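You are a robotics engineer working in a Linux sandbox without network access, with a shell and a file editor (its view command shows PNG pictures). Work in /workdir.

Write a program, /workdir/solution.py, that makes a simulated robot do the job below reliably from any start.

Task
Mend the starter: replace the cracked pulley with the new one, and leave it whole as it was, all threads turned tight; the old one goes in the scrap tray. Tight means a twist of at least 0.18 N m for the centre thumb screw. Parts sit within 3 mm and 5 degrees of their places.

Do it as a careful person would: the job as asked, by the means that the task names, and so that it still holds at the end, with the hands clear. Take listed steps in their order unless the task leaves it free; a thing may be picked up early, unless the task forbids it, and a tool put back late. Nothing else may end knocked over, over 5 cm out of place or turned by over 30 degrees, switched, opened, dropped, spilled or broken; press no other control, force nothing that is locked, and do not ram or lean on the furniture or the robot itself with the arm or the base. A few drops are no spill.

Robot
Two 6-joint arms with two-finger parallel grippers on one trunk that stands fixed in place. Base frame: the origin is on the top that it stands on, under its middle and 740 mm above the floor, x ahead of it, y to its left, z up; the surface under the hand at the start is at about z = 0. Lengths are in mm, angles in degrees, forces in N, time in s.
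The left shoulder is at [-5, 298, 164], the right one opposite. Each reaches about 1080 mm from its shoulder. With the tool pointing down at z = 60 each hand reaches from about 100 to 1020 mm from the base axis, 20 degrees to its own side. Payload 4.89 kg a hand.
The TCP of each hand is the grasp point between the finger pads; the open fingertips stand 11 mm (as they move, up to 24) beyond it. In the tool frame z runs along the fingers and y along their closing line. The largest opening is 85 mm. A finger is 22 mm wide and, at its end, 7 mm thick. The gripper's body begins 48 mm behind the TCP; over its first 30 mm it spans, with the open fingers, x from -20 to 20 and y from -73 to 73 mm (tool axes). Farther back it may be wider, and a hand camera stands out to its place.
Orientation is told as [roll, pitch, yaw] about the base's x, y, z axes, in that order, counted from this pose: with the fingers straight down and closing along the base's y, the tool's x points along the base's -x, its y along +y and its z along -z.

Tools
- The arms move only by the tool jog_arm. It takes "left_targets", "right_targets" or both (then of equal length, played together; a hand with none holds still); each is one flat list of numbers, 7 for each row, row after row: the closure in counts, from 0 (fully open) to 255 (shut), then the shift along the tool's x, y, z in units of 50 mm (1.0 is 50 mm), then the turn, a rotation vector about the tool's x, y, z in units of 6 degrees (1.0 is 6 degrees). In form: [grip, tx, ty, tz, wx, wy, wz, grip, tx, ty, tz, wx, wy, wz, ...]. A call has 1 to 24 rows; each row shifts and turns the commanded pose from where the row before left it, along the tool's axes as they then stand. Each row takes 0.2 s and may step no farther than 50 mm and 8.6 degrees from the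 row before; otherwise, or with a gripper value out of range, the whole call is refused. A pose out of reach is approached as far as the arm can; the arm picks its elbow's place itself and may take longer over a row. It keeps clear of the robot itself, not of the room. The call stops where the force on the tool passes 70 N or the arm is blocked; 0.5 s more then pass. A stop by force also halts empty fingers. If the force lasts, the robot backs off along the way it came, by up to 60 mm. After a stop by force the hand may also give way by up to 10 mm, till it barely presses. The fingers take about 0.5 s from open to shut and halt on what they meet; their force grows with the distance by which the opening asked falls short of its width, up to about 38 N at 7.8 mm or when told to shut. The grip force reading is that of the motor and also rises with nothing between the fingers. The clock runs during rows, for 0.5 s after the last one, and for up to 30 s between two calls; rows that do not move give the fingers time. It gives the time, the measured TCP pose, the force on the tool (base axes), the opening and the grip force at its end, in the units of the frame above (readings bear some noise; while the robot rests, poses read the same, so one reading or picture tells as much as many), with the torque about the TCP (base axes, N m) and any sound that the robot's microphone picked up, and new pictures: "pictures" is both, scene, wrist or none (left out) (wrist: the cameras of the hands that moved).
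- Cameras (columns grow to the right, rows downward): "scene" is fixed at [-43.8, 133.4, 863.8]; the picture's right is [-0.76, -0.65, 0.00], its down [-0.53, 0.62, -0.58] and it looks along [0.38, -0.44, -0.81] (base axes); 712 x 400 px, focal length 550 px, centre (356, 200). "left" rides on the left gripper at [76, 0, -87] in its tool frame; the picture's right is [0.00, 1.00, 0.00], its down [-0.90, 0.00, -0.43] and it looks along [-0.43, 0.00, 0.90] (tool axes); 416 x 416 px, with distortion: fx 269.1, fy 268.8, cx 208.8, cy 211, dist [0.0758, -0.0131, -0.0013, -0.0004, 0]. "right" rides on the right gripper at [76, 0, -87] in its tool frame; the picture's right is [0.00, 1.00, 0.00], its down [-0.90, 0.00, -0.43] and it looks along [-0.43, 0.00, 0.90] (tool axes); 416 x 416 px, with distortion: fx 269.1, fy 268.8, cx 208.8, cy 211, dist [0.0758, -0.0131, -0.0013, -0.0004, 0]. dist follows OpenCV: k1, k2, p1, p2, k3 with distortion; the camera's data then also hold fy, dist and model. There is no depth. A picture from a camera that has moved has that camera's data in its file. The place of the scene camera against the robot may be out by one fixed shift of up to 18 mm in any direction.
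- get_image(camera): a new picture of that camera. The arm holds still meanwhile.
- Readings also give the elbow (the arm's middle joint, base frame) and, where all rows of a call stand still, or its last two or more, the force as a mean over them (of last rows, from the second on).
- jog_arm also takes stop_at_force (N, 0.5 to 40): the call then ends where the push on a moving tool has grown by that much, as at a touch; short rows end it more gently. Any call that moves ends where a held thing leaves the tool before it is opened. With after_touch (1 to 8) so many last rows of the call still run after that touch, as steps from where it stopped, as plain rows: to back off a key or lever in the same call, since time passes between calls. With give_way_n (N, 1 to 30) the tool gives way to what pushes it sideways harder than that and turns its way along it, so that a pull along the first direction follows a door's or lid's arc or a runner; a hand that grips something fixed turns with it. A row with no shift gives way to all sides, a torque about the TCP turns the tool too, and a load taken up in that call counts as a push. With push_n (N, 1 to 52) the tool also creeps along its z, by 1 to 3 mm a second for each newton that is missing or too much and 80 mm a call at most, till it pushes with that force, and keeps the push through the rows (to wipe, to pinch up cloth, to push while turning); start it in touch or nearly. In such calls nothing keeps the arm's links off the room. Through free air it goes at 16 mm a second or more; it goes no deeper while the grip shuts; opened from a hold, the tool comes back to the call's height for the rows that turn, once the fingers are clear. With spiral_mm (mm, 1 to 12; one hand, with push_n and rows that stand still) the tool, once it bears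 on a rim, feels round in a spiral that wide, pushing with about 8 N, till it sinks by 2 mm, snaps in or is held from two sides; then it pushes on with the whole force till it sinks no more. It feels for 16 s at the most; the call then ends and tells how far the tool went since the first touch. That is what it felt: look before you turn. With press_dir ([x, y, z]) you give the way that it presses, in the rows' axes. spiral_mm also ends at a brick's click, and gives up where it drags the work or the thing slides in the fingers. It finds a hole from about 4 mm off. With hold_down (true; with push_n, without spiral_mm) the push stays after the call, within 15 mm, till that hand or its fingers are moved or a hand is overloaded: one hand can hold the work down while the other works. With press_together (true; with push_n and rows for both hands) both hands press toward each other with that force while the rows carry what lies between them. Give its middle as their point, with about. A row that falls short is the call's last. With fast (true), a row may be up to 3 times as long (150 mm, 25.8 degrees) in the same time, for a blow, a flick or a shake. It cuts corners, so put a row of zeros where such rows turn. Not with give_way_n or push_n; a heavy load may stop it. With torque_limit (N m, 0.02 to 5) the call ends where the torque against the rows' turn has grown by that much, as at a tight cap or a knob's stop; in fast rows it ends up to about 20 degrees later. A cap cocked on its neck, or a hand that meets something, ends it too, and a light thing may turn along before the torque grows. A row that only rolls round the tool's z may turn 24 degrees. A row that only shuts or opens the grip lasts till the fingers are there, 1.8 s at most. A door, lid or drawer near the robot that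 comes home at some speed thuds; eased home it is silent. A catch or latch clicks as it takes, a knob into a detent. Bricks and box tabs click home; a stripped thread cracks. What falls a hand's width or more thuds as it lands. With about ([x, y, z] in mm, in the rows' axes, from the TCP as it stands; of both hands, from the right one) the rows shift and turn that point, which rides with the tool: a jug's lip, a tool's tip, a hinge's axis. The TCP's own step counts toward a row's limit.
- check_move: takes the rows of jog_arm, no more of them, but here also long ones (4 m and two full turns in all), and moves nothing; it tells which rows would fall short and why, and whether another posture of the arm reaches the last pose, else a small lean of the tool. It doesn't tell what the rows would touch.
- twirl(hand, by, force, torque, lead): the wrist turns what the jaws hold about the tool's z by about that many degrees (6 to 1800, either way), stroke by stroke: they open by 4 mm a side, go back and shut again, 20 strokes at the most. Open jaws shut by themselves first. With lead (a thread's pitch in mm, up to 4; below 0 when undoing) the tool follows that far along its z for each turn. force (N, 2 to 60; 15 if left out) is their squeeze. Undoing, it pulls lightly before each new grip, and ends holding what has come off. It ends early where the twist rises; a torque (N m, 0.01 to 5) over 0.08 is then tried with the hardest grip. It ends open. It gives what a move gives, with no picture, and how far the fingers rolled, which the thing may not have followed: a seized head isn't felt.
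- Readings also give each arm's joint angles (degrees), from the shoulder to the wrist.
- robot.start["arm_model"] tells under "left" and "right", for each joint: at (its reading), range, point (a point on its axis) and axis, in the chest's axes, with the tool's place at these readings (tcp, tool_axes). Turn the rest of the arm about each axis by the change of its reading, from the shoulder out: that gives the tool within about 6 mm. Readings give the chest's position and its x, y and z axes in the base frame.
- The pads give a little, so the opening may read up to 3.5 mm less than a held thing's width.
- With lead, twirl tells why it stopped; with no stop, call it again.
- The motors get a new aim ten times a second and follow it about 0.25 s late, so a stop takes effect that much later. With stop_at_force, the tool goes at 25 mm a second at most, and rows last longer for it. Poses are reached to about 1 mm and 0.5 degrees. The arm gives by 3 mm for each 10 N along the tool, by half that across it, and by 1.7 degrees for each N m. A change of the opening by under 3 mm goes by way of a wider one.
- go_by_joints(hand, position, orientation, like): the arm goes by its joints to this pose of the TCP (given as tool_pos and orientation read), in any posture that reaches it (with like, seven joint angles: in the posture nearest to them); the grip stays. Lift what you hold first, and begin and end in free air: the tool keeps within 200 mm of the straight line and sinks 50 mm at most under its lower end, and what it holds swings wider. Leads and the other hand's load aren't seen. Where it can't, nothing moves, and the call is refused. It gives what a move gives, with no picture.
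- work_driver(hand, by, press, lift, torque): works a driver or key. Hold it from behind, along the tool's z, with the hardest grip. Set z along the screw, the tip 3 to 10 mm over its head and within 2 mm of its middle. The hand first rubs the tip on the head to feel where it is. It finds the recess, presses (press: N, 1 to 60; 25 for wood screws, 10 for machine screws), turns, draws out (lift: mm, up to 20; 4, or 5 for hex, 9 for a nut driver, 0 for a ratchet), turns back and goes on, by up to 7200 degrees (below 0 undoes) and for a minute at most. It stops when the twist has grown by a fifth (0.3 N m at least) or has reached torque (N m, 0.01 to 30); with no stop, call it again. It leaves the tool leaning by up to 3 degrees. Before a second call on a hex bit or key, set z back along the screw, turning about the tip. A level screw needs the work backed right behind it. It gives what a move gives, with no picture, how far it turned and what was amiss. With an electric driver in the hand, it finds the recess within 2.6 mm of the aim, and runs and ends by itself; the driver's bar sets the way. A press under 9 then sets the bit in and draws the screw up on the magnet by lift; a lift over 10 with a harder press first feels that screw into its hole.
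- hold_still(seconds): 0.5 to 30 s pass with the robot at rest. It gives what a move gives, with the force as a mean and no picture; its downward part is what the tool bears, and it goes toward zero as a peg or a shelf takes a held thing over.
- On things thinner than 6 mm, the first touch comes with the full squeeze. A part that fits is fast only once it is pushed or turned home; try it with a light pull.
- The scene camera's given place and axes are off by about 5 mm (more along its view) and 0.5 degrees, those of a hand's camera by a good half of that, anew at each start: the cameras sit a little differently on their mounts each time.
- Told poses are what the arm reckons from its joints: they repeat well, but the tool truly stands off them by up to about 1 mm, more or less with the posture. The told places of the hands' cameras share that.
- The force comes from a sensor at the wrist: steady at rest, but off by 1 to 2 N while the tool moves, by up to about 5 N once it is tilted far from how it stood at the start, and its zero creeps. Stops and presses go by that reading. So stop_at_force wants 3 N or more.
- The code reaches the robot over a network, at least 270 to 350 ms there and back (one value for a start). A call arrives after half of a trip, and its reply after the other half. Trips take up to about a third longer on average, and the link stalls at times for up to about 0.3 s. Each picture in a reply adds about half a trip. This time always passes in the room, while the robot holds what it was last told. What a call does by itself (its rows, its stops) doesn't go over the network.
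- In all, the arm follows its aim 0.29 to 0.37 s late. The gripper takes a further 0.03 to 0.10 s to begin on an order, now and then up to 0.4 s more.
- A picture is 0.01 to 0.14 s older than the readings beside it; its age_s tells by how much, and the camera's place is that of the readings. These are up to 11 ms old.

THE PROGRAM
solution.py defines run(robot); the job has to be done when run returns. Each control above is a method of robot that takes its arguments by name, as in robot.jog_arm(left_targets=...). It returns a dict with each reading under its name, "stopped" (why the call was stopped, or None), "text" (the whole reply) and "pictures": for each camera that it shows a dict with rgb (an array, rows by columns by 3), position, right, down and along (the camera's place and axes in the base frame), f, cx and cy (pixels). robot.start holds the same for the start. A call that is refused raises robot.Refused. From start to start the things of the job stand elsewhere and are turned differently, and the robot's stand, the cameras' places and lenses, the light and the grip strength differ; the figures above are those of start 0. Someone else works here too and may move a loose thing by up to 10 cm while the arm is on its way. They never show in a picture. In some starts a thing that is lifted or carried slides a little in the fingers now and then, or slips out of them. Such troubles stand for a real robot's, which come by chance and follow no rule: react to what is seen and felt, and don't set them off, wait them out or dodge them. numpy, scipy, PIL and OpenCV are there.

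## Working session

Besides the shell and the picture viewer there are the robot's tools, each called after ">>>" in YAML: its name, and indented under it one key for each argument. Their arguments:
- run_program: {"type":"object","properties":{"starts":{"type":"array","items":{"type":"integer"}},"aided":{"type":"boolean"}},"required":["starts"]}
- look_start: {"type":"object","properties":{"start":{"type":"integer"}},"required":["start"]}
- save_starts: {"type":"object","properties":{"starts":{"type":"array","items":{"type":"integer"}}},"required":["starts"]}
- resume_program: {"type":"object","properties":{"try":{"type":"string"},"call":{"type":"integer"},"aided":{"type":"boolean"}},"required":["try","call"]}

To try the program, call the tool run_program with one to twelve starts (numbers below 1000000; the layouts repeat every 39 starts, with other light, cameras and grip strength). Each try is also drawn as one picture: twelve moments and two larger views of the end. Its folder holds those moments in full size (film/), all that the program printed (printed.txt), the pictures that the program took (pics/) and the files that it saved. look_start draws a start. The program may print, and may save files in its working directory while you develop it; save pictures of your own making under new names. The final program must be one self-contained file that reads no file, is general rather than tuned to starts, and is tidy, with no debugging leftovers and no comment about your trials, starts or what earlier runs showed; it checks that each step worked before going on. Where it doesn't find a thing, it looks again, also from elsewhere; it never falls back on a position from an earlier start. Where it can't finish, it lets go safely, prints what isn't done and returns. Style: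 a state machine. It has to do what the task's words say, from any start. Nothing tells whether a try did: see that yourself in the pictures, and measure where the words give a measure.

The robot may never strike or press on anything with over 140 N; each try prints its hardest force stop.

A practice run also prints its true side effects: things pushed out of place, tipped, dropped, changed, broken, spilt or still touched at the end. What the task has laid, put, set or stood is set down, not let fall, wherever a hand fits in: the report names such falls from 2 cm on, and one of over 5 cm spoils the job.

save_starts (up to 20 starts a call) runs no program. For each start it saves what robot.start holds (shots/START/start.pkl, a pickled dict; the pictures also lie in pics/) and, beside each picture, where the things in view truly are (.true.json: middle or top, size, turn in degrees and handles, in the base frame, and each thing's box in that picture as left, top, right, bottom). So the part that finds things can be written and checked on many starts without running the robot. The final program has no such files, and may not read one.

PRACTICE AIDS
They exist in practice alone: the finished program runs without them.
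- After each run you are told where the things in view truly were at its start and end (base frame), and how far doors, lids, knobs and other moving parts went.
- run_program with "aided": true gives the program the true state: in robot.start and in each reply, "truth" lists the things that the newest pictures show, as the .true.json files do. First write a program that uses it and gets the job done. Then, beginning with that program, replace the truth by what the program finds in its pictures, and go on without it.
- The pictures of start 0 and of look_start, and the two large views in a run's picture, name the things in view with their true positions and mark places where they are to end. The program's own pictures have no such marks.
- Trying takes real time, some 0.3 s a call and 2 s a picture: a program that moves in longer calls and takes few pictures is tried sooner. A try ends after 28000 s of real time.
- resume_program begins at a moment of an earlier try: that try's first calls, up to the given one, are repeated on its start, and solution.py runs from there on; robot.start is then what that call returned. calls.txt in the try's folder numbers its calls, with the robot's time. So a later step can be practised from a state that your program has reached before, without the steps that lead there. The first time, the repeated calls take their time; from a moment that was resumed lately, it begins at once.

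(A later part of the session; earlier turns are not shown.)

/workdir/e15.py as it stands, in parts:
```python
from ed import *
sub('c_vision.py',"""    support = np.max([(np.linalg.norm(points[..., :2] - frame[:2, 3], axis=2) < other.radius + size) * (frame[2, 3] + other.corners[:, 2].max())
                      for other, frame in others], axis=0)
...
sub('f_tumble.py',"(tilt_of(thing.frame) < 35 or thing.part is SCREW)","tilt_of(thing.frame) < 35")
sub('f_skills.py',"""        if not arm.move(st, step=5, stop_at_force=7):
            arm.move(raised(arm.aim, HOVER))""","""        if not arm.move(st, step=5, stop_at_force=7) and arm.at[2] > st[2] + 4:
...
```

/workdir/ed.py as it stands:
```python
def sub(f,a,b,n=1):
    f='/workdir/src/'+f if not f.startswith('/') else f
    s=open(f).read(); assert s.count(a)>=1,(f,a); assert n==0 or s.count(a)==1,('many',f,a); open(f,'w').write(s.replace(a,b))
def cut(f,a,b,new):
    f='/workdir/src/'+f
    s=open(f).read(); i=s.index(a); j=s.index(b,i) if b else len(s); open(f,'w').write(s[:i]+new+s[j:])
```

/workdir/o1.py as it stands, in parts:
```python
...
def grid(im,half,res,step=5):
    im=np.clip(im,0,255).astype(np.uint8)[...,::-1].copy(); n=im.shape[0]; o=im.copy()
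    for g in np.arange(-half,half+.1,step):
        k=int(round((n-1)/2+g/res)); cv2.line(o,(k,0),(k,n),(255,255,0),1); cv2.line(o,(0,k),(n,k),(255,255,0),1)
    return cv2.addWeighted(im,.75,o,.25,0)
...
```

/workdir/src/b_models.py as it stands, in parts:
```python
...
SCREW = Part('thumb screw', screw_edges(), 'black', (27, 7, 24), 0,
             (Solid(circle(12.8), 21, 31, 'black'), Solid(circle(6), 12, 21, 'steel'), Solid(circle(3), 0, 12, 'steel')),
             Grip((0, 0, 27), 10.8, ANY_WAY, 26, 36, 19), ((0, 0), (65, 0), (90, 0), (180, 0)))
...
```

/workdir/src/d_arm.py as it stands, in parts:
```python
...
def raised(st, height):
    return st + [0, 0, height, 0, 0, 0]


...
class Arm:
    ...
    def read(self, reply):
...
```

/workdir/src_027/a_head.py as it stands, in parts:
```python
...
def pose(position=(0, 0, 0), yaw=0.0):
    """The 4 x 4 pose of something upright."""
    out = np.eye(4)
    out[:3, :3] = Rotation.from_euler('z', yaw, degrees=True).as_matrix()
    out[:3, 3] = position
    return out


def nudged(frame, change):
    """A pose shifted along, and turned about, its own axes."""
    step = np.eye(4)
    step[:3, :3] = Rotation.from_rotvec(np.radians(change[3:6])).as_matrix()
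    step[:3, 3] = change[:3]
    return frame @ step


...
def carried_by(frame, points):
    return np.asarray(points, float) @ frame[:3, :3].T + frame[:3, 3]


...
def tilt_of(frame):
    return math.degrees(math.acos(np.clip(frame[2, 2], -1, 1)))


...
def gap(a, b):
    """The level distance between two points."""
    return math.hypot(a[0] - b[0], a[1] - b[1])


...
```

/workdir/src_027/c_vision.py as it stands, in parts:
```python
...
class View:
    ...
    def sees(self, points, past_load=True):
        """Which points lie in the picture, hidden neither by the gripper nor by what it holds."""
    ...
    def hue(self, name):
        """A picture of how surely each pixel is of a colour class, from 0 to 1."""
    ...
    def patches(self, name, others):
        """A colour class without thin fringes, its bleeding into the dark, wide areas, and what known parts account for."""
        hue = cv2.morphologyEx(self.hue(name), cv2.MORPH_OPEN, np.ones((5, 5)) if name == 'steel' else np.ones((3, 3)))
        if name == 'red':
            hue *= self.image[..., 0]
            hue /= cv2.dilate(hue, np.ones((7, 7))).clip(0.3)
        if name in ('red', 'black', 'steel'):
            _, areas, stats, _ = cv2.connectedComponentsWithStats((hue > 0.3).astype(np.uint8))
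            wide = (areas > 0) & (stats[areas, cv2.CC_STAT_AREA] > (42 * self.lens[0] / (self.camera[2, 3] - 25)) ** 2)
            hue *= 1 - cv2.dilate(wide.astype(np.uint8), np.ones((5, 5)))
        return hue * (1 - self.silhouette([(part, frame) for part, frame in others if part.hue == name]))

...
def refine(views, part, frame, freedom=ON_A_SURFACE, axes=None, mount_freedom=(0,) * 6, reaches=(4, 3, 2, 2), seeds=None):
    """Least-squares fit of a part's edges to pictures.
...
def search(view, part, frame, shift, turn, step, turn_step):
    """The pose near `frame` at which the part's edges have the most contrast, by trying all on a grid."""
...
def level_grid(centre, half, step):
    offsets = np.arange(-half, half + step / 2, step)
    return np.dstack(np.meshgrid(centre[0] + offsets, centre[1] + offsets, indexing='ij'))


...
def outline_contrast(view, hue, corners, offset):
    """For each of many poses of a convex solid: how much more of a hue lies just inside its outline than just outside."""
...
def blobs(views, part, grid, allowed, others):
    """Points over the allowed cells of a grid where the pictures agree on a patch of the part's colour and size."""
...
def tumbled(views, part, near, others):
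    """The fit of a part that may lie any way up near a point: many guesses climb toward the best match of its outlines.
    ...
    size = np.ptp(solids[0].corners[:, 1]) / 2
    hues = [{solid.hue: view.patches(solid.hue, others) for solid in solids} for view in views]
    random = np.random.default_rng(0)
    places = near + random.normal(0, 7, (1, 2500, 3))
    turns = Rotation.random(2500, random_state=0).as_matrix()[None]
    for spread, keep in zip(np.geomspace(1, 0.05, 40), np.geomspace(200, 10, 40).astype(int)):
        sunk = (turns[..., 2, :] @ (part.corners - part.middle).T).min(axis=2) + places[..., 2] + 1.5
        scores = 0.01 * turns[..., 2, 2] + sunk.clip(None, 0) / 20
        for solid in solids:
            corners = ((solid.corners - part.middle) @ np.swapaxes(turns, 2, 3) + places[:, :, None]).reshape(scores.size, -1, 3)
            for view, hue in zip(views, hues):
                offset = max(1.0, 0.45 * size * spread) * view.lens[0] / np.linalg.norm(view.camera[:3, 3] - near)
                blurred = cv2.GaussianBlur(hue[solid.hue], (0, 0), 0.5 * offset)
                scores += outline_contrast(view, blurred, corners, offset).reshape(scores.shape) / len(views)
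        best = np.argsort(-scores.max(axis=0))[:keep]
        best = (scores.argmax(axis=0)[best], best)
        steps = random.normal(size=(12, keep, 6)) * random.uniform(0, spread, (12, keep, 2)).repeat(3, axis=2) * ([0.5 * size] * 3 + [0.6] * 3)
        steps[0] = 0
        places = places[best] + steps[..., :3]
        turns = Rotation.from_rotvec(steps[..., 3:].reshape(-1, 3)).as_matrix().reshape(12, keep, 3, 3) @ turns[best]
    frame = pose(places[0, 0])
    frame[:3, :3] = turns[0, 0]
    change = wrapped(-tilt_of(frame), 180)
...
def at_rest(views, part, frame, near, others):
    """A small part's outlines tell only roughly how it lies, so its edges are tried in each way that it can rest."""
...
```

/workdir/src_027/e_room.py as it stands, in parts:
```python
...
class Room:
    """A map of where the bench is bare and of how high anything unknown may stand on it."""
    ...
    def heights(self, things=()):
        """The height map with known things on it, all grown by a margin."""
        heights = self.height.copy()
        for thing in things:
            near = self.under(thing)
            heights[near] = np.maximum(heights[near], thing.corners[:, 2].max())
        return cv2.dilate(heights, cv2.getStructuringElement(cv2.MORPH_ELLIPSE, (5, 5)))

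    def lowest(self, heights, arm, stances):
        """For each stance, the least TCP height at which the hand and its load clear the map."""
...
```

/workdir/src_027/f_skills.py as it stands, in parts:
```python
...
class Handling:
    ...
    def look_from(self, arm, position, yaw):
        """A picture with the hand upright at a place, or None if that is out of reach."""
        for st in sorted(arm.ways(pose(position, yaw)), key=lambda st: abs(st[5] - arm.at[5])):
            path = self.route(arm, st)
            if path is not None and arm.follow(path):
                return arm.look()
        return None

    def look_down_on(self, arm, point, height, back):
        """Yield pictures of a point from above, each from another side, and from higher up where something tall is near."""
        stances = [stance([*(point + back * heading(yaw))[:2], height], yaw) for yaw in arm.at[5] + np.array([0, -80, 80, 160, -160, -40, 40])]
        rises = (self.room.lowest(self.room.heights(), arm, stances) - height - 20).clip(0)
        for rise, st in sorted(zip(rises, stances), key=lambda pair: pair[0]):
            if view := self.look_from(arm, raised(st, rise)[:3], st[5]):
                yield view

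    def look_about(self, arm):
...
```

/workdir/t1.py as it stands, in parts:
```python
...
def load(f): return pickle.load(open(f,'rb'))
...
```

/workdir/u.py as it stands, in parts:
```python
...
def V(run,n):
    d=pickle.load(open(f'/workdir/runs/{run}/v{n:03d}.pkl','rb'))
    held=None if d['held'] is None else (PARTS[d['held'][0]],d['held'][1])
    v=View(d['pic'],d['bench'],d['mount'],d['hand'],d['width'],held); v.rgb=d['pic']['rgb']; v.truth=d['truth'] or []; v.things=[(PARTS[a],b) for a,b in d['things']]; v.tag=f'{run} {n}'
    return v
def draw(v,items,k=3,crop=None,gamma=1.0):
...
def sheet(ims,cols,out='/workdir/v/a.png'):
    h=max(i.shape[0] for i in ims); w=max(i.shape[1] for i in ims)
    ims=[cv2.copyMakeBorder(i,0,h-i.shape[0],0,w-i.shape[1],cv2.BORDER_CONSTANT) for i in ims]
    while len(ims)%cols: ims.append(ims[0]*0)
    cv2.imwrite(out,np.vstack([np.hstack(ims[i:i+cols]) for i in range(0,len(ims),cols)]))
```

```bash
cd /workdir && grep -n "^ 49[0-9]\.\|^ 50[0-9]\." runs/027_start7/log.txt | cut -c1-330; python - <<'E'
from u import *
ims=[]
for run,ns,c in (('027_start7',range(15,19),(296,-233,12)),('027_start0',range(22,26),(317,-258,16)),('027_start13',range(97,101),(352,-230,19)),('027_start3',range(15,19),(203,-305,16))):
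    for n in ns:
        v=V(run,n); ims.append(draw(v,[],k=4,crop=(c,42),gamma=0.55))
sheet(ims,4)
E
```

```text
238: 503.3     jog l 15  [675.3, -45.7, 309.6] [-0.2, 0.1, -97.8] F [-3.7, 0.3, 0.1] Mz 0.05 w 84.8 0.1 stops so far: 1, the hardest at 70 N | stopped in row 13 (left hand): the force on the tool passed its limit at 70 N (the readings are from after the stop); the commanded pose is now the measured one
239: 507.7     jog l 15  [651.3, -117.5, 276.5] [-0.2, 0.1, -10.2] F [-0.1, 0.1, 0.2] Mz 0.0 w 85.1 0.0 stops so far: 1, the hardest at 70 N
240: 507.7   look 52 left [ 652.  -117.6  276.8   -0.2    0.   -10.2]
```

View /workdir/v/a.png

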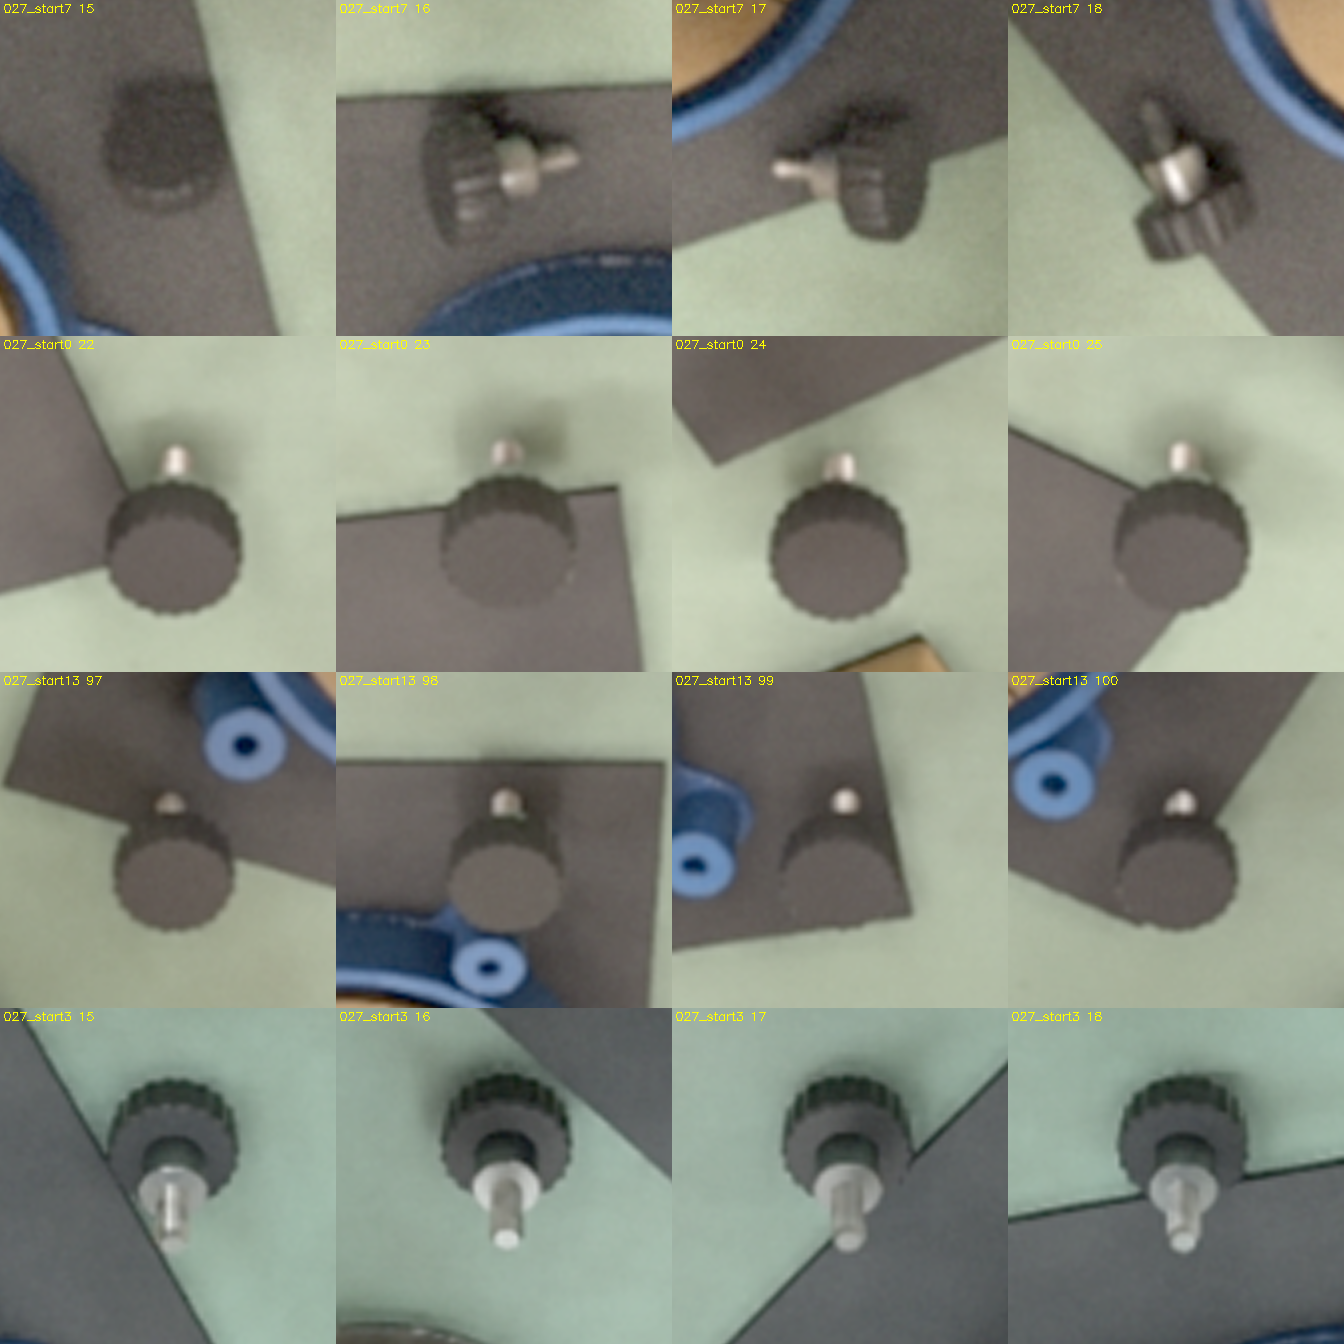

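```bash
cd /workdir && sed -n 225,238p runs/027_start7/log.txt | cut -c1-250; cat > sc5.py <<'E'
from u import *
import re
from multiprocessing import Pool
def groups():
    out=[]
    for f in sorted(glob.glob('/workdir/runs/02[367]_start*/log.txt')):
        run=f.split('/')[-2]; L=open(f).read().split('\n'); cur=None; name=None; seen=set()
        for l in L:
            m=re.search(r'the (.*) slipped out',l)
            if m: name=m[1]
            if 'TUMBLE' in l and name=='thumb screw':
                w=l.split(); a,b=int(w[3]),int(w[4]); cur=(a,b,np.array(w[5:8],float))
                looks=[x for x in L if re.search(r' look %d '%b,x)][0]; z=float(looks.split('[')[1].split()[2])
                if 180<z<300 and b not in seen and b>=4: seen.add(b); out.append(dict(run=run,kind='far',ns=range(b-3,b+1)))
            if 'NOTE ready' in l and name=='thumb screw' or 'NOTE rest' in l and name=='thumb screw':
                if cur[1] not in seen: seen.add(cur[1]); out.append(dict(run=run,kind='near',ns=range(cur[0],cur[1]+1),near=cur[2]))
    res=[]; keys=set()
    for c in out:
        vs=[V(c['run'],n) for n in c['ns']]
        T=[t for v in vs for t in v.truth if t['name']=='centre thumb screw']
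        if not T: continue
        c['t']=T[-1]; c['hit']=c['kind']=='far' or gap(c['near'],T[-1]['centre'])<20
        key=(c['run'],c['kind'],c['hit'],*np.round(np.array(T[-1]['centre'])/6)) if c['hit'] else (c['run'],c['ns'][0])
        if key not in keys: keys.add(key); res.append(c)
    return res
def one(c):
    vs=[V(c['run'],n) for n in c['ns']]; others=[(p,f) for p,f in vs[0].things if p is not SCREW]; t=np.array(c['t']['centre'],float)
    head='%-12s %3d T%3d z%2d %s'%(c['run'],c['ns'][-1],c['t']['tilt'],t[2],c['kind'])
    if c['kind']=='far':
        centre=np.mean([carried_by(v.hand,(-30,0,0)) for v in vs],axis=0); grid=level_grid(centre,170,4.0)
        if gap(centre,t)>170: return None
        P=blobs(vs,SCREW,grid,np.ones(grid.shape[:2],bool),others)
        F=sorted([tumbled([v for v in vs if v.sees(p)],SCREW,p,others) for p in P],key=lambda f:-f.quality)
        return head+' n%d '%len(P)+' '.join(('[%.2f %.0f]' if gap(carried_by(f.frame,SCREW.middle),t)<20 else '%.2f%.0s')%(f.quality,*([gap(carried_by(f.frame,SCREW.middle),t)] if gap(carried_by(f.frame,SCREW.middle),t)<20 else [''])) for f in F)
    fit=tumbled(vs,SCREW,c['near'],others); r=at_rest(vs,SCREW,fit.frame,c['near'],others)
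    e=lambda f: np.round(carried_by(f,(0,0,15.5))-t,1)
    if not c['hit']: return head+' FALSE q%.2f q%.2f'%(fit.quality,r.quality)
    return head+' | q%.2f est%4.0f %-20s | q%.2f -> %5.1f err %s'%(fit.quality,tilt_of(fit.frame),e(fit.frame),r.quality,tilt_of(r.frame),e(r.frame))
if __name__=='__main__':
    cv2.setNumThreads(1)
    import os
    if not os.path.exists('g5.pkl'): pickle.dump(groups(),open('g5.pkl','wb'))
    C=[c for c in pickle.load(open('g5.pkl','rb')) if c['kind']==sys.argv[1]]
    if len(sys.argv)>2: C=[c for c in C if re.search(sys.argv[2],c['run'])]
    print('\n'.join(filter(None,Pool(2).map(one,C,1))))
E
time python sc5.py far
```

```text
 471.5   look 50 left [450.1 -49.7 330.5   0.2  -0.3   0. ]
 478.2     jog l 24  [250.4, 100.4, 330.8] [-0.2, -0.2, -170.3] F [0.1, -0.4, 0.7] Mz -0.01 w 85.1 0.1 
 478.2   look 51 left [ 250.8  100.5  330.5   -0.2   -0.1 -170.2]
 478.2   TUMBLE thumb_screw 48 51 141.0 -120.0 17.0 q0.15 [ 150.8 -129.1   13.7] tilt 74 ERR [-145.2  102.9    1.7] {'centre': [296.0, -232.0, 12.0], 'tilt': 65}
 478.2   TUMBLE thumb_screw 51 51 -47.0 -424.0 17.0 q0.35 [ -48.4 -408.8   32. ] tilt 49 ERR [-344.4 -176.8   20. ] {'centre': [296.0, -232.0, 12.0], 'tilt': 65}
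 478.2   TUMBLE thumb_screw 49 51 377.0 -408.0 5.0 q0.16 [ 382.7 -406.7   11.9] tilt 44 ERR [  86.7 -174.7   -0.1] {'centre': [296.0, -232.0, 12.0], 'tilt': 65}
 478.2   TUMBLE thumb_screw 48 51 33.0 -32.0 11.0 q0.14 [ 27.  -36.2  14.3] tilt 11 ERR [-269.   195.8    2.3] {'centre': [296.0, -232.0, 12.0], 'tilt': 65}
 478.2   TUMBLE thumb_screw 46 51 377.0 -228.0 5.0 q0.12 [ 379.8 -221.9   12.2] tilt 52 ERR [83.8 10.1  0.2] {'centre': [296.0, -232.0, 12.0], 'tilt': 65}
 478.2   TUMBLE thumb_screw 51 51 717.0 -136.0 29.0 q0.30 [ 723.  -124.4   14.5] tilt 38 ERR [427.  107.6   2.5] {'centre': [296.0, -232.0, 12.0], 'tilt': 65}
 478.2   TUMBLE thumb_screw 46 51 301.0 -232.0 17.0 q0.27 [ 301.3 -228.2   26.4] tilt 11 ERR [ 5.3  3.8 14.4] {'centre': [296.0, -232.0, 12.0], 'tilt': 65}
 478.2   TUMBLE thumb_screw 47 51 237.0 -260.0 5.0 q0.08 [ 234.9 -256.2   12.8] tilt 53 ERR [-61.1 -24.2   0.8] {'centre': [296.0, -232.0, 12.0], 'tilt': 65}
 478.2   TUMBLE thumb_screw 46 51 345.0 -220.0 23.0 q0.12 [ 378.9 -220.8   15.2] tilt 33 ERR [82.9 11.2  3.2] {'centre': [296.0, -232.0, 12.0], 'tilt': 65}
 478.2   TUMBLE thumb_screw 50 51 349.0 208.0 17.0 q0.15 [353.6 201.3  17.7] tilt 13 ERR [ 57.6 433.3   5.7] {'centre': [296.0, -232.0, 12.0], 'tilt': 65}
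 503.3     jog l 15  [675.3, -45.7, 309.6] [-0.2, 0.1, -97.8] F [-3.7, 0.3, 0.1] Mz 0.05 w 84.8 0.1 stops so far: 1, the hardest at 70 N | stopped in row 13 (left hand): the force on the tool passed its limit at 70 N (the readings are from after the 
023_start0    14 T  0 z16 far n10 0.51 [0.47 2] 0.28 0.23 0.21 0.18 0.07 0.07 0.07 0.06
026_start0    14 T 64 z 9 far n10 [0.60 8] 0.25 0.25 0.24 0.21 0.19 0.15 0.12 0.08 0.05
026_start0    27 T  0 z16 far n10 0.55 [0.40 1] 0.16 0.10 0.10 0.09 0.08 0.07 0.07 0.07
026_start13   14 T180 z19 far n10 [0.81 2] 0.22 0.21 0.21 0.19 0.19 0.15 0.09 0.09 0.06
026_start17   14 T 90 z13 far n8 [0.60 10] 0.35 0.33 0.19 0.19 0.17 0.06 0.06
026_start2    14 T  0 z36 far n10 0.59 [0.46 2] [0.42 2] [0.40 2] 0.26 0.16 0.09 0.08 0.08 0.08
026_start2    31 T  0 z16 far n10 [0.46 1] 0.22 0.22 0.18 0.18 0.17 0.16 0.14 0.11 0.08
026_start21   14 T  0 z56 far n10 [0.47 1] 0.27 0.24 [0.24 14] 0.19 0.19 0.18 0.12 0.12 0.06
026_start26   14 T 90 z13 far n10 [0.56 6] [0.39 16] [0.35 3] 0.24 0.23 0.21 0.13 0.12 0.09 0.09
026_start26   39 T180 z16 far n10 [1.01 2] 0.66 0.24 0.15 0.13 0.11 0.10 0.10 0.10 0.08
026_start7    14 T 83 z32 far n10 0.66 [0.55 7] 0.40 0.26 0.18 0.17 0.15 0.10 0.10 0.07
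026_start7    35 T180 z16 far n9 [0.90 3] [0.60 11] 0.21 0.16 0.15 0.13 0.12 0.12 0.12
026_start8    14 T  0 z36 far n10 0.57 [0.45 1] 0.20 0.18 0.18 0.17 0.16 0.10 0.08 0.07
027_start0    14 T  0 z16 far n10 0.53 0.32 [0.21 8] 0.17 0.14 0.11 0.10 0.09 0.08 0.05
027_start0    38 T  0 z16 far n10 0.48 [0.37 2] 0.16 0.14 0.10 0.10 0.08 0.07 0.05 0.05
027_start13   14 T  0 z19 far n10 0.60 0.29 0.19 0.16 0.14 0.12 0.12 0.10 0.10 0.07
027_start13  109 T180 z16 far n10 [0.87 2] 0.40 0.28 0.19 0.18 0.12 0.12 0.11 0.09 0.08
027_start13  117 T180 z16 far n9 [1.02 1] 0.19 0.18 0.17 0.17 0.16 0.15 0.15 0.14
027_start17   14 T 67 z10 far n10 [0.71 10] 0.40 0.32 0.26 0.24 0.19 0.17 0.14 0.14 0.08
027_start17   27 T  0 z16 far n10 0.64 [0.48 2] 0.44 0.28 0.19 0.17 0.16 0.13 0.13 0.12
027_start21   22 T180 z16 far n8 [0.97 2] 0.45 0.32 0.25 0.20 0.20 0.07 0.06
027_start21   39 T  0 z16 far n9 [0.44 2] 0.20 0.19 0.16 0.16 0.15 0.15 0.14 0.12
027_start21   54 T180 z16 far n10 [0.98 0] 0.69 0.42 0.42 0.41 0.40 0.26 0.23 0.22 0.16
027_start26   14 T  0 z16 far n10 [0.46 1] 0.25 0.19 0.18 0.18 0.16 0.16 0.13 0.12 0.09
027_start26   27 T  0 z16 far n10 [0.45 2] 0.30 0.20 0.18 0.13 0.13 0.13 0.12 0.12 0.10
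027_start3    14 T180 z16 far n9 [0.75 2] [0.54 9] [0.52 13] 0.22 0.20 0.19 0.18 [0.16 14] 0.09
027_start7    14 T 64 z12 far n10 [0.51 7] 0.42 0.39 0.25 0.21 0.18 0.17 0.15 0.10 0.07
027_start8    14 T180 z16 far n10 [0.90 2] 0.22 0.20 0.13 0.11 0.10 0.10 0.09 0.07 0.07
027_start8    35 T 58 z28 far n10 [0.62 10] 0.54 0.15 0.14 0.14 0.13 0.13 0.11 0.11 0.09
real	8m7.646s
user	14m40.821s
sys	0m58.209s
```

```bash
cd /workdir && python - <<'E'
from u import *
ims=[cv2.resize(cv2.imread('start0/pics/000_scene.png'),None,fx=1.17,fy=1.17)]
v=[V('027_start7',n) for n in (50,52)]
b,h=pickle.load(open('runs/027_start7/room.pkl','rb'))
hm=cv2.applyColorMap((h/285*255).astype(np.uint8)[::-1,::-1],cv2.COLORMAP_JET); hm=cv2.resize(hm,None,fx=1.7,fy=1.7,interpolation=0)
top=ims[0]; bot=np.hstack([draw(x,[],k=1) for x in v])
sheet([top,hm,bot],2)
E
```

```text
(no output)
```

View /workdir/v/a.png

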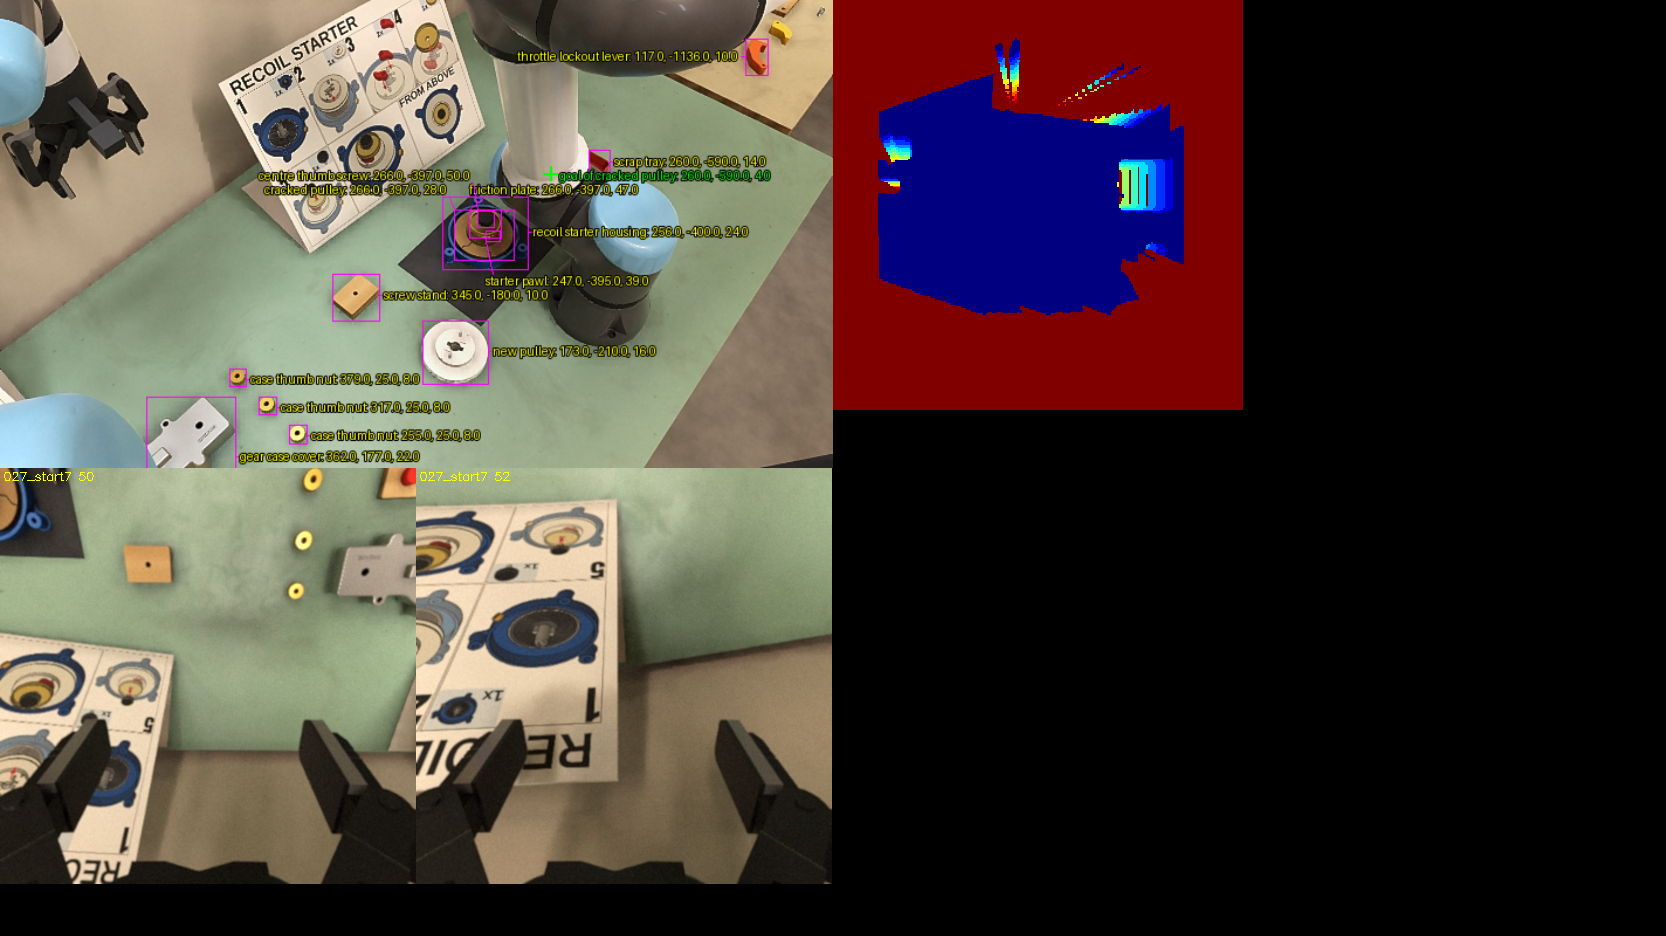

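```bash
cd /workdir && python - <<'E'
from ed import *
sub('f_skills.py', '''        """Yield pictures of a point from above, each from another side, and from higher up where something tall is near."""
''', '''        """Yield pictures of a point from above, each from another side: from higher up over things, and never over the unknown."""
''')
sub('f_skills.py', '''        rises = (self.room.lowest(self.room.heights(), arm, stances) - height - 20).clip(0)
        for rise, st in sorted(zip(rises, stances), key=lambda pair: pair[0]):
            if view := self.look_from(arm, raised(st, rise)[:3], st[5]):
                yield view
''', '''        lowest = self.room.lowest(self.room.heights(), arm, stances)
        for z, st in sorted(zip(lowest.clip(height + 20), stances), key=lambda pair: pair[0]):
            if z < max(Room.TALL - 70, height + 21) and (view := self.look_from(arm, [*st[:2], z - 20], st[5])):
                yield view
''')
E
python - <<'E'
from u import *
ims=[]
for run,ns,c in (('027_start7',(12,13,15,16,18),(296,-233,12)),('027_start0',(12,13,22,23,25),(317,-258,16)),('027_start13',(12,13,97,98,99),(352,-230,19))):
    for n in ns:
        v=V(run,n); light=np.log(cv2.GaussianBlur(v.image,(0,0),0.8).mean(axis=2))
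        v.rgb=np.dstack([((light+2.6)/2.6).clip(0,1)*255]*3); ims.append(draw(v,[],k=3,crop=(c,42)))
        b=v.hue('black')>.5; print(run,n,np.percentile(light[b],[1,10,50,90]))
        v.rgb=np.dstack([v.patches('steel',[])*255,v.hue('black')*120,v.hue('dark')*120]); ims.append(draw(v,[],k=3,crop=(c,42)))
sheet(ims[0:10:2]+ims[1:10:2]+ims[10:20:2]+ims[11:20:2]+ims[20::2]+ims[21::2],5)
E
```

```text
027_start7 12 [-2.33 -1.84 -1.49 -0.87]
027_start7 13 [-2.54 -1.97 -1.6  -0.94]
027_start7 15 [-2.29 -1.91 -1.62 -0.89]
027_start7 16 [-2.3  -1.84 -1.46 -0.8 ]
027_start7 18 [-2.42 -1.71 -1.42 -0.77]
027_start0 12 [-2.24 -1.91 -1.48 -0.91]
027_start0 13 [-2.29 -1.76 -1.6  -0.87]
027_start0 22 [-2.21 -1.72 -1.23 -0.96]
027_start0 23 [-2.4  -1.87 -1.66 -0.92]
027_start0 25 [-2.24 -1.8  -1.59 -0.93]
027_start13 12 [-2.03 -1.57 -1.37 -0.86]
027_start13 13 [-2.16 -1.72 -1.5  -0.88]
027_start13 97 [-2.04 -1.48 -1.26 -0.74]
027_start13 98 [-2.28 -1.88 -1.64 -0.92]
027_start13 99 [-2.07 -1.62 -1.45 -0.96]
```

View /workdir/v/a.png

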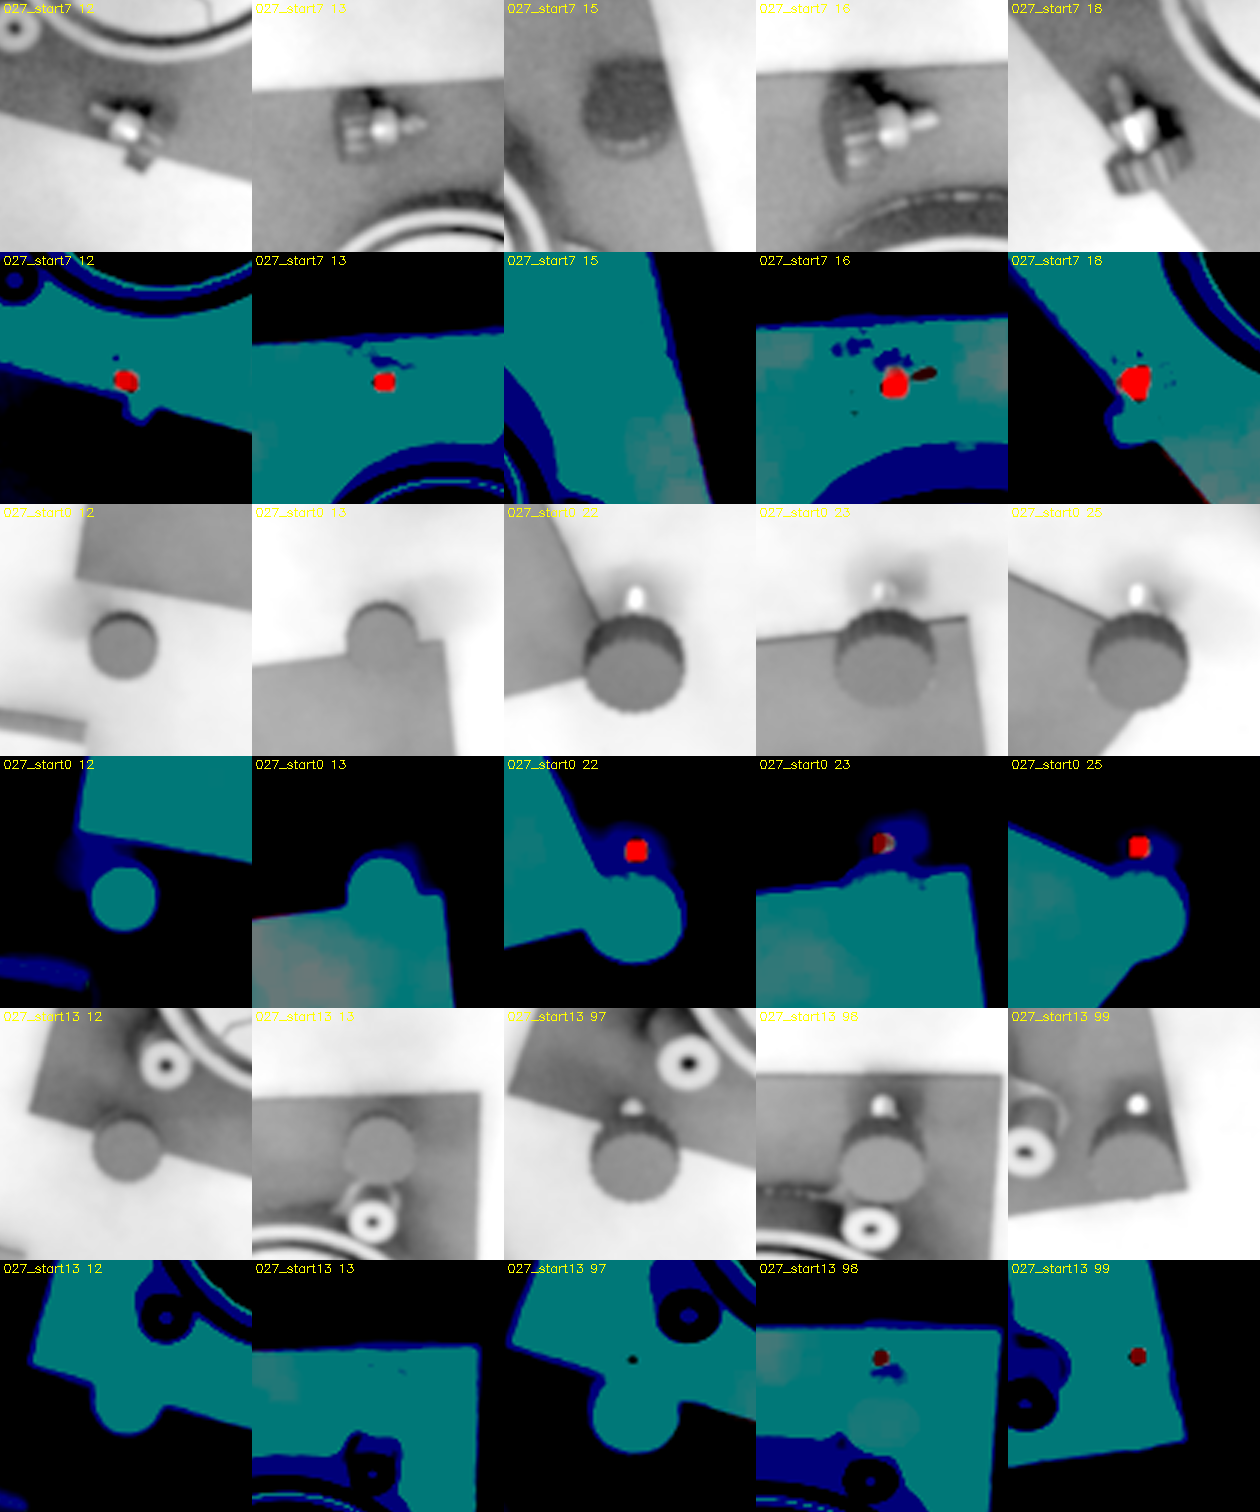

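```bash
cd /workdir && cp src/c_vision.py /tmp/c0.py && (time python sc5.py near '027_start(0|7|13)$|026_start13') 2>&1 | cut -c1-150; python - <<'E'
from ed import *
sub('c_vision.py', '''        if name in ('red', 'black', 'steel'):
''', '''        if name == 'black':
            hue = (-np.log(cv2.GaussianBlur(self.image, (0, 0), 0.8).mean(axis=2)) / 1.6).clip(0, 1.3) * np.maximum(hue, 0.5)
        if name in ('red', 'steel'):
''')
E
(time python sc5.py near '027_start(0|7|13)$|026_start13') 2>&1 | cut -c1-150
```

```text
026_start13   18 T180 z19 near | q0.70 est 180 [-0.   0.9  7.8]     | q0.67 -> 180.0 err [0.1 0.2 0.8]
027_start0    17 T  0 z16 near FALSE q0.19 q0.33
027_start0    21 T  0 z16 near FALSE q0.05 q0.28
027_start0    25 T  0 z16 near | q0.44 est  41 [-3.6  8.5 -3.8]     | q0.17 ->  65.0 err [ 0.1 10.8 -2.5]
027_start0    29 T 65 z 9 near | q0.62 est  66 [0.4 2.  1. ]        | q0.74 ->  65.0 err [ 1.2  1.7 -0.1]
027_start0    33 T  0 z16 near | q0.51 est  28 [-6.9  0.5  4.3]     | q1.00 ->   0.0 err [-0.   1.4 -1.3]
027_start13   18 T  0 z19 near FALSE q0.22 q0.34
027_start13   46 T  0 z19 near | q0.17 est  55 [-5.5  1.2 14.5]     | q0.71 ->   0.0 err [-0.3  0.1 -1.3]
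027_start13   62 T  0 z19 near FALSE q0.21 q0.34
027_start13   66 T  0 z19 near FALSE q0.09 q0.29
027_start13   81 T  0 z19 near FALSE q0.10 q0.34
027_start13   85 T  0 z19 near FALSE q0.20 q0.36
027_start13  104 T  0 z16 near | q0.52 est   0 [-2.8 -1.8 -0.3]     | q0.93 ->   0.0 err [ 0.1  0.4 -1.3]
027_start13  113 T180 z16 near | q1.10 est 180 [-0.1  0.8  7.5]     | q0.86 -> 180.0 err [0.2 0.6 1.1]
027_start13  121 T180 z16 near | q1.07 est 180 [-0.4  0.2  7.5]     | q0.81 -> 180.0 err [-0.6  0.7  1.1]
027_start13  125 T180 z16 near | q1.07 est 180 [-0.5  0.6  7.9]     | q0.88 -> 180.0 err [-0.2  0.8  1.6]
027_start13  129 T 65 z 9 near FALSE q0.79 q0.78
027_start13  133 T  0 z16 near | q0.41 est  27 [-5.9 -4.4  4.3]     | q0.98 ->   0.0 err [-0.1 -0.4 -1.2]
027_start7    18 T 64 z12 near | q0.40 est  36 [ 6.  -0.9  7.3]     | q0.19 ->  90.0 err [-3.  -5.2 20.4]
027_start7    38 T 65 z12 near FALSE q0.05 q0.26
027_start7    40 T 65 z12 near FALSE q0.18 q0.16
027_start7    44 T 65 z12 near FALSE q0.10 q0.27

real	0m56.889s
user	1m41.902s
sys	0m5.528s
026_start13   18 T180 z19 near | q0.74 est 131 [-0.   0.2  4.6]     | q0.69 -> 180.0 err [0.1 0.2 0.9]
027_start0    17 T  0 z16 near FALSE q0.16 q0.31
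027_start0    21 T  0 z16 near FALSE q0.10 q0.19
027_start0    25 T  0 z16 near | q0.48 est   0 [ 0.4 -1.7  0.5]     | q0.85 ->   0.0 err [ 0.7  1.  -1. ]
027_start0    29 T 65 z 9 near | q0.59 est  64 [1.  0.8 1.8]        | q0.76 ->  65.0 err [ 1.2  1.8 -0.1]
027_start0    33 T  0 z16 near | q0.42 est   0 [-1.2  0.7 -1.7]     | q1.00 ->   0.0 err [-0.   1.4 -1.3]
027_start13   18 T  0 z19 near FALSE q0.15 q0.29
027_start13   46 T  0 z19 near | q0.31 est   0 [-0.2 -0.4 -0.2]     | q0.72 ->   0.0 err [-0.3  0.  -1.3]
027_start13   62 T  0 z19 near FALSE q0.14 q0.35
027_start13   66 T  0 z19 near FALSE q0.14 q0.34
027_start13   81 T  0 z19 near FALSE q0.08 q0.20
027_start13   85 T  0 z19 near FALSE q0.13 q0.34
027_start13  104 T  0 z16 near | q0.49 est   0 [-2.4 -1.3 -0.4]     | q0.93 ->   0.0 err [ 0.1  0.4 -1.3]
027_start13  113 T180 z16 near | q0.93 est 180 [-0.5  0.1  7.3]     | q0.86 -> 180.0 err [0.1 0.6 1.1]
027_start13  121 T180 z16 near | q0.91 est 180 [-1.   0.6  7.5]     | q0.81 -> 180.0 err [-0.6  0.7  1.3]
027_start13  125 T180 z16 near | q0.90 est 180 [-0.4  1.1  7.8]     | q0.88 -> 180.0 err [-0.3  0.8  1.6]
027_start13  129 T 65 z 9 near FALSE q0.70 q0.77
027_start13  133 T  0 z16 near | q0.39 est  31 [-7.5  0.6  4.1]     | q0.98 ->   0.0 err [-0.1 -0.4 -1.2]
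027_start7    18 T 64 z12 near | q0.44 est  52 [ 5.  -7.   8.2]     | q0.23 ->  65.0 err [ 6.  -7.8 10.1]
027_start7    38 T 65 z12 near FALSE q0.13 q0.29
027_start7    40 T 65 z12 near FALSE q0.19 q0.16
027_start7    44 T 65 z12 near FALSE q0.15 q0.35

real	0m54.130s
user	1m38.603s
sys	0m5.852s
```

```bash
cd /workdir && cat > t8.py <<'E'
from u import *
ims=[]
vs=[V('027_start7',n) for n in range(15,19)]
others=[(p,f) for p,f in vs[0].things if p is not SCREW]
t=np.array([296.,-233,12])
# score of the true rest poses by hinge
best=[]
for h in range(0,360,20):
    axes=pose(t+[0,0,1],h); g=nudged(nudged(axes,[0,0,0,65,0,0]),[0,0,-15.5,0,0,0])
    f=refine(vs,SCREW,g,(3,3,3,0,0,15),axes,reaches=(5,4,3,2,2)); best.append((f.quality,h,f.frame)); print(h,'%.2f'%f.quality,carried_by(f.frame,(0,0,15.5))-t)
q,h,fr=max(best,key=lambda b:b[0])
for v in vs: ims.append(draw(v,[(SCREW,fr)],k=4,crop=(t,36),gamma=.5))
for name in ('black','steel'):
    for v in vs:
        v.rgb=np.dstack([v.patches(name,others)*190]*3); ims.append(draw(v,[],k=4,crop=(t,36)))
for solid in SCREW.solids:
    print([float(outline_contrast(v,v.patches(solid.hue,others),carried_by(fr,solid.corners)[None],1.5)[0].round(2)) for v in vs])
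sheet(ims,4)
E
python t8.py
```

```text
0 0.15 [ 1.8  -0.71 -1.68]
20 0.17 [ 2.23 -2.13 -1.8 ]
40 0.17 [ 1.4  -0.67 -1.43]
60 0.18 [-1.03 -3.44 -1.22]
80 0.18 [-2.11  1.58  1.6 ]
100 0.22 [ 0.49 -1.81  0.81]
120 0.12 [ 0.95 -0.68  1.33]
140 0.18 [-1.7   0.93 -0.57]
160 0.23 [ 2.15 -0.44  0.74]
180 0.25 [ 1.28 -0.76  0.56]
200 0.27 [-1.05 -1.77 -0.51]
220 0.23 [ 1.65  0.64 -0.07]
240 0.59 [ 1.51 -0.36 -0.17]
260 0.59 [ 1.5  -0.35 -0.15]
280 0.59 [ 1.52 -0.35 -0.18]
300 0.21 [2.42 2.86 1.17]
320 0.18 [0.39 3.05 0.78]
340 0.20 [ 1.12 -0.29 -1.57]
[0.23, 0.04, 0.2, 0.23]
[0.0, 0.26, 0.21, 0.22]
[-0.01, 0.07, 0.21, -0.11]
```

View /workdir/v/a.png

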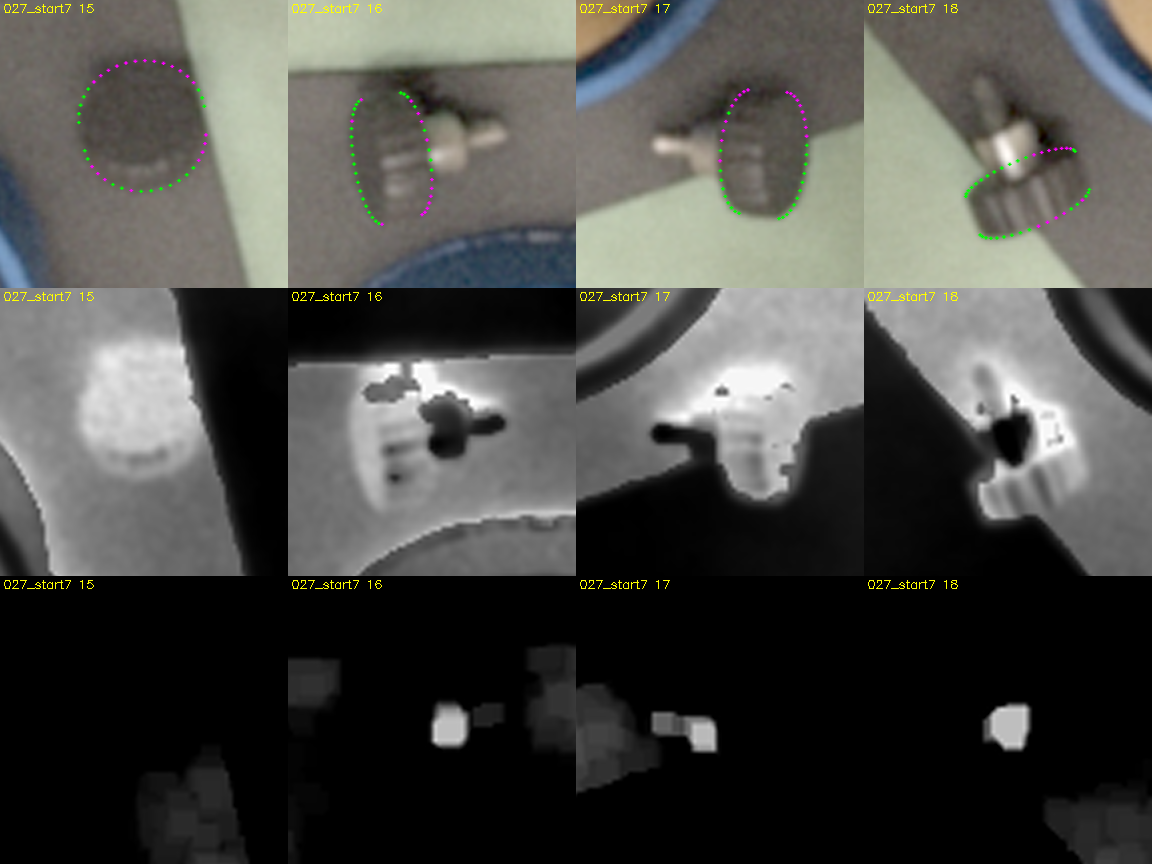

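```bash
cd /workdir && python - <<'E'
from ed import *
sub('c_vision.py', '''                scores += outline_contrast(view, blurred, corners, offset).reshape(scores.shape) / len(views)
''', '''                scores += weight * outline_contrast(view, blurred, corners, offset).reshape(scores.shape) / len(views)
''')
sub('c_vision.py', '''        for solid in solids:
            corners = ((solid''', '''        for solid, weight in zip(solids, (1, 1, 0.4)):
            corners = ((solid''')
sub('c_vision.py', '''.clip(0, 1.3) * np.maximum(hue, 0.5)''', '''.clip(0, 1.3) * np.maximum(hue, 0.7)''')
E
(time python sc5.py near '027_start(0|7|13)$|026_start13') 2>&1 | cut -c1-150
```

```text
026_start13   18 T180 z19 near | q0.64 est 131 [0.1 0.5 4.6]        | q0.68 -> 180.0 err [0.1 0.2 0.9]
027_start0    17 T  0 z16 near FALSE q0.20 q0.26
027_start0    21 T  0 z16 near FALSE q0.10 q0.28
027_start0    25 T  0 z16 near | q0.32 est   0 [ 0.7  0.3 -1.9]     | q0.86 ->   0.0 err [ 0.7  0.9 -1. ]
027_start0    29 T 65 z 9 near | q0.54 est  74 [-0.   2.   0.6]     | q0.76 ->  65.0 err [ 1.2  1.8 -0.1]
027_start0    33 T  0 z16 near | q0.36 est  34 [-6.3  0.4  2.2]     | q1.00 ->   0.0 err [-0.   1.4 -1.3]
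027_start13   18 T  0 z19 near FALSE q0.14 q0.29
027_start13   46 T  0 z19 near | q0.21 est 142 [-2.9  5.6 19.1]     | q0.71 ->   0.0 err [-0.3  0.  -1.3]
027_start13   62 T  0 z19 near FALSE q0.14 q0.36
027_start13   66 T  0 z19 near FALSE q0.13 q0.35
027_start13   81 T  0 z19 near FALSE q0.09 q0.19
027_start13   85 T  0 z19 near FALSE q0.13 q0.34
027_start13  104 T  0 z16 near | q0.36 est   0 [-0.1  0.2 -1.9]     | q0.93 ->   0.0 err [ 0.1  0.4 -1.3]
027_start13  113 T180 z16 near | q0.73 est 180 [-0.  -0.1  7.4]     | q0.86 -> 180.0 err [0.2 0.6 1.1]
027_start13  121 T180 z16 near | q0.72 est 180 [-0.9  1.2  7.4]     | q0.81 -> 180.0 err [-0.6  0.7  1.2]
027_start13  125 T180 z16 near | q0.72 est 180 [-0.7  1.   7.6]     | q0.88 -> 180.0 err [-0.2  0.8  1.6]
027_start13  129 T 65 z 9 near FALSE q0.59 q0.77
027_start13  133 T  0 z16 near | q0.37 est  36 [-7.4 -2.2  0.2]     | q0.98 ->   0.0 err [-0.1 -0.4 -1.2]
027_start7    18 T 64 z12 near | q0.37 est  63 [0.9 0.3 0.4]        | q0.59 ->  65.0 err [ 1.5 -0.4 -0.2]
027_start7    38 T 65 z12 near FALSE q0.12 q0.25
027_start7    40 T 65 z12 near FALSE q0.15 q0.16
027_start7    44 T 65 z12 near FALSE q0.13 q0.25

real	0m55.074s
user	1m41.303s
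sys	0m5.341s
```

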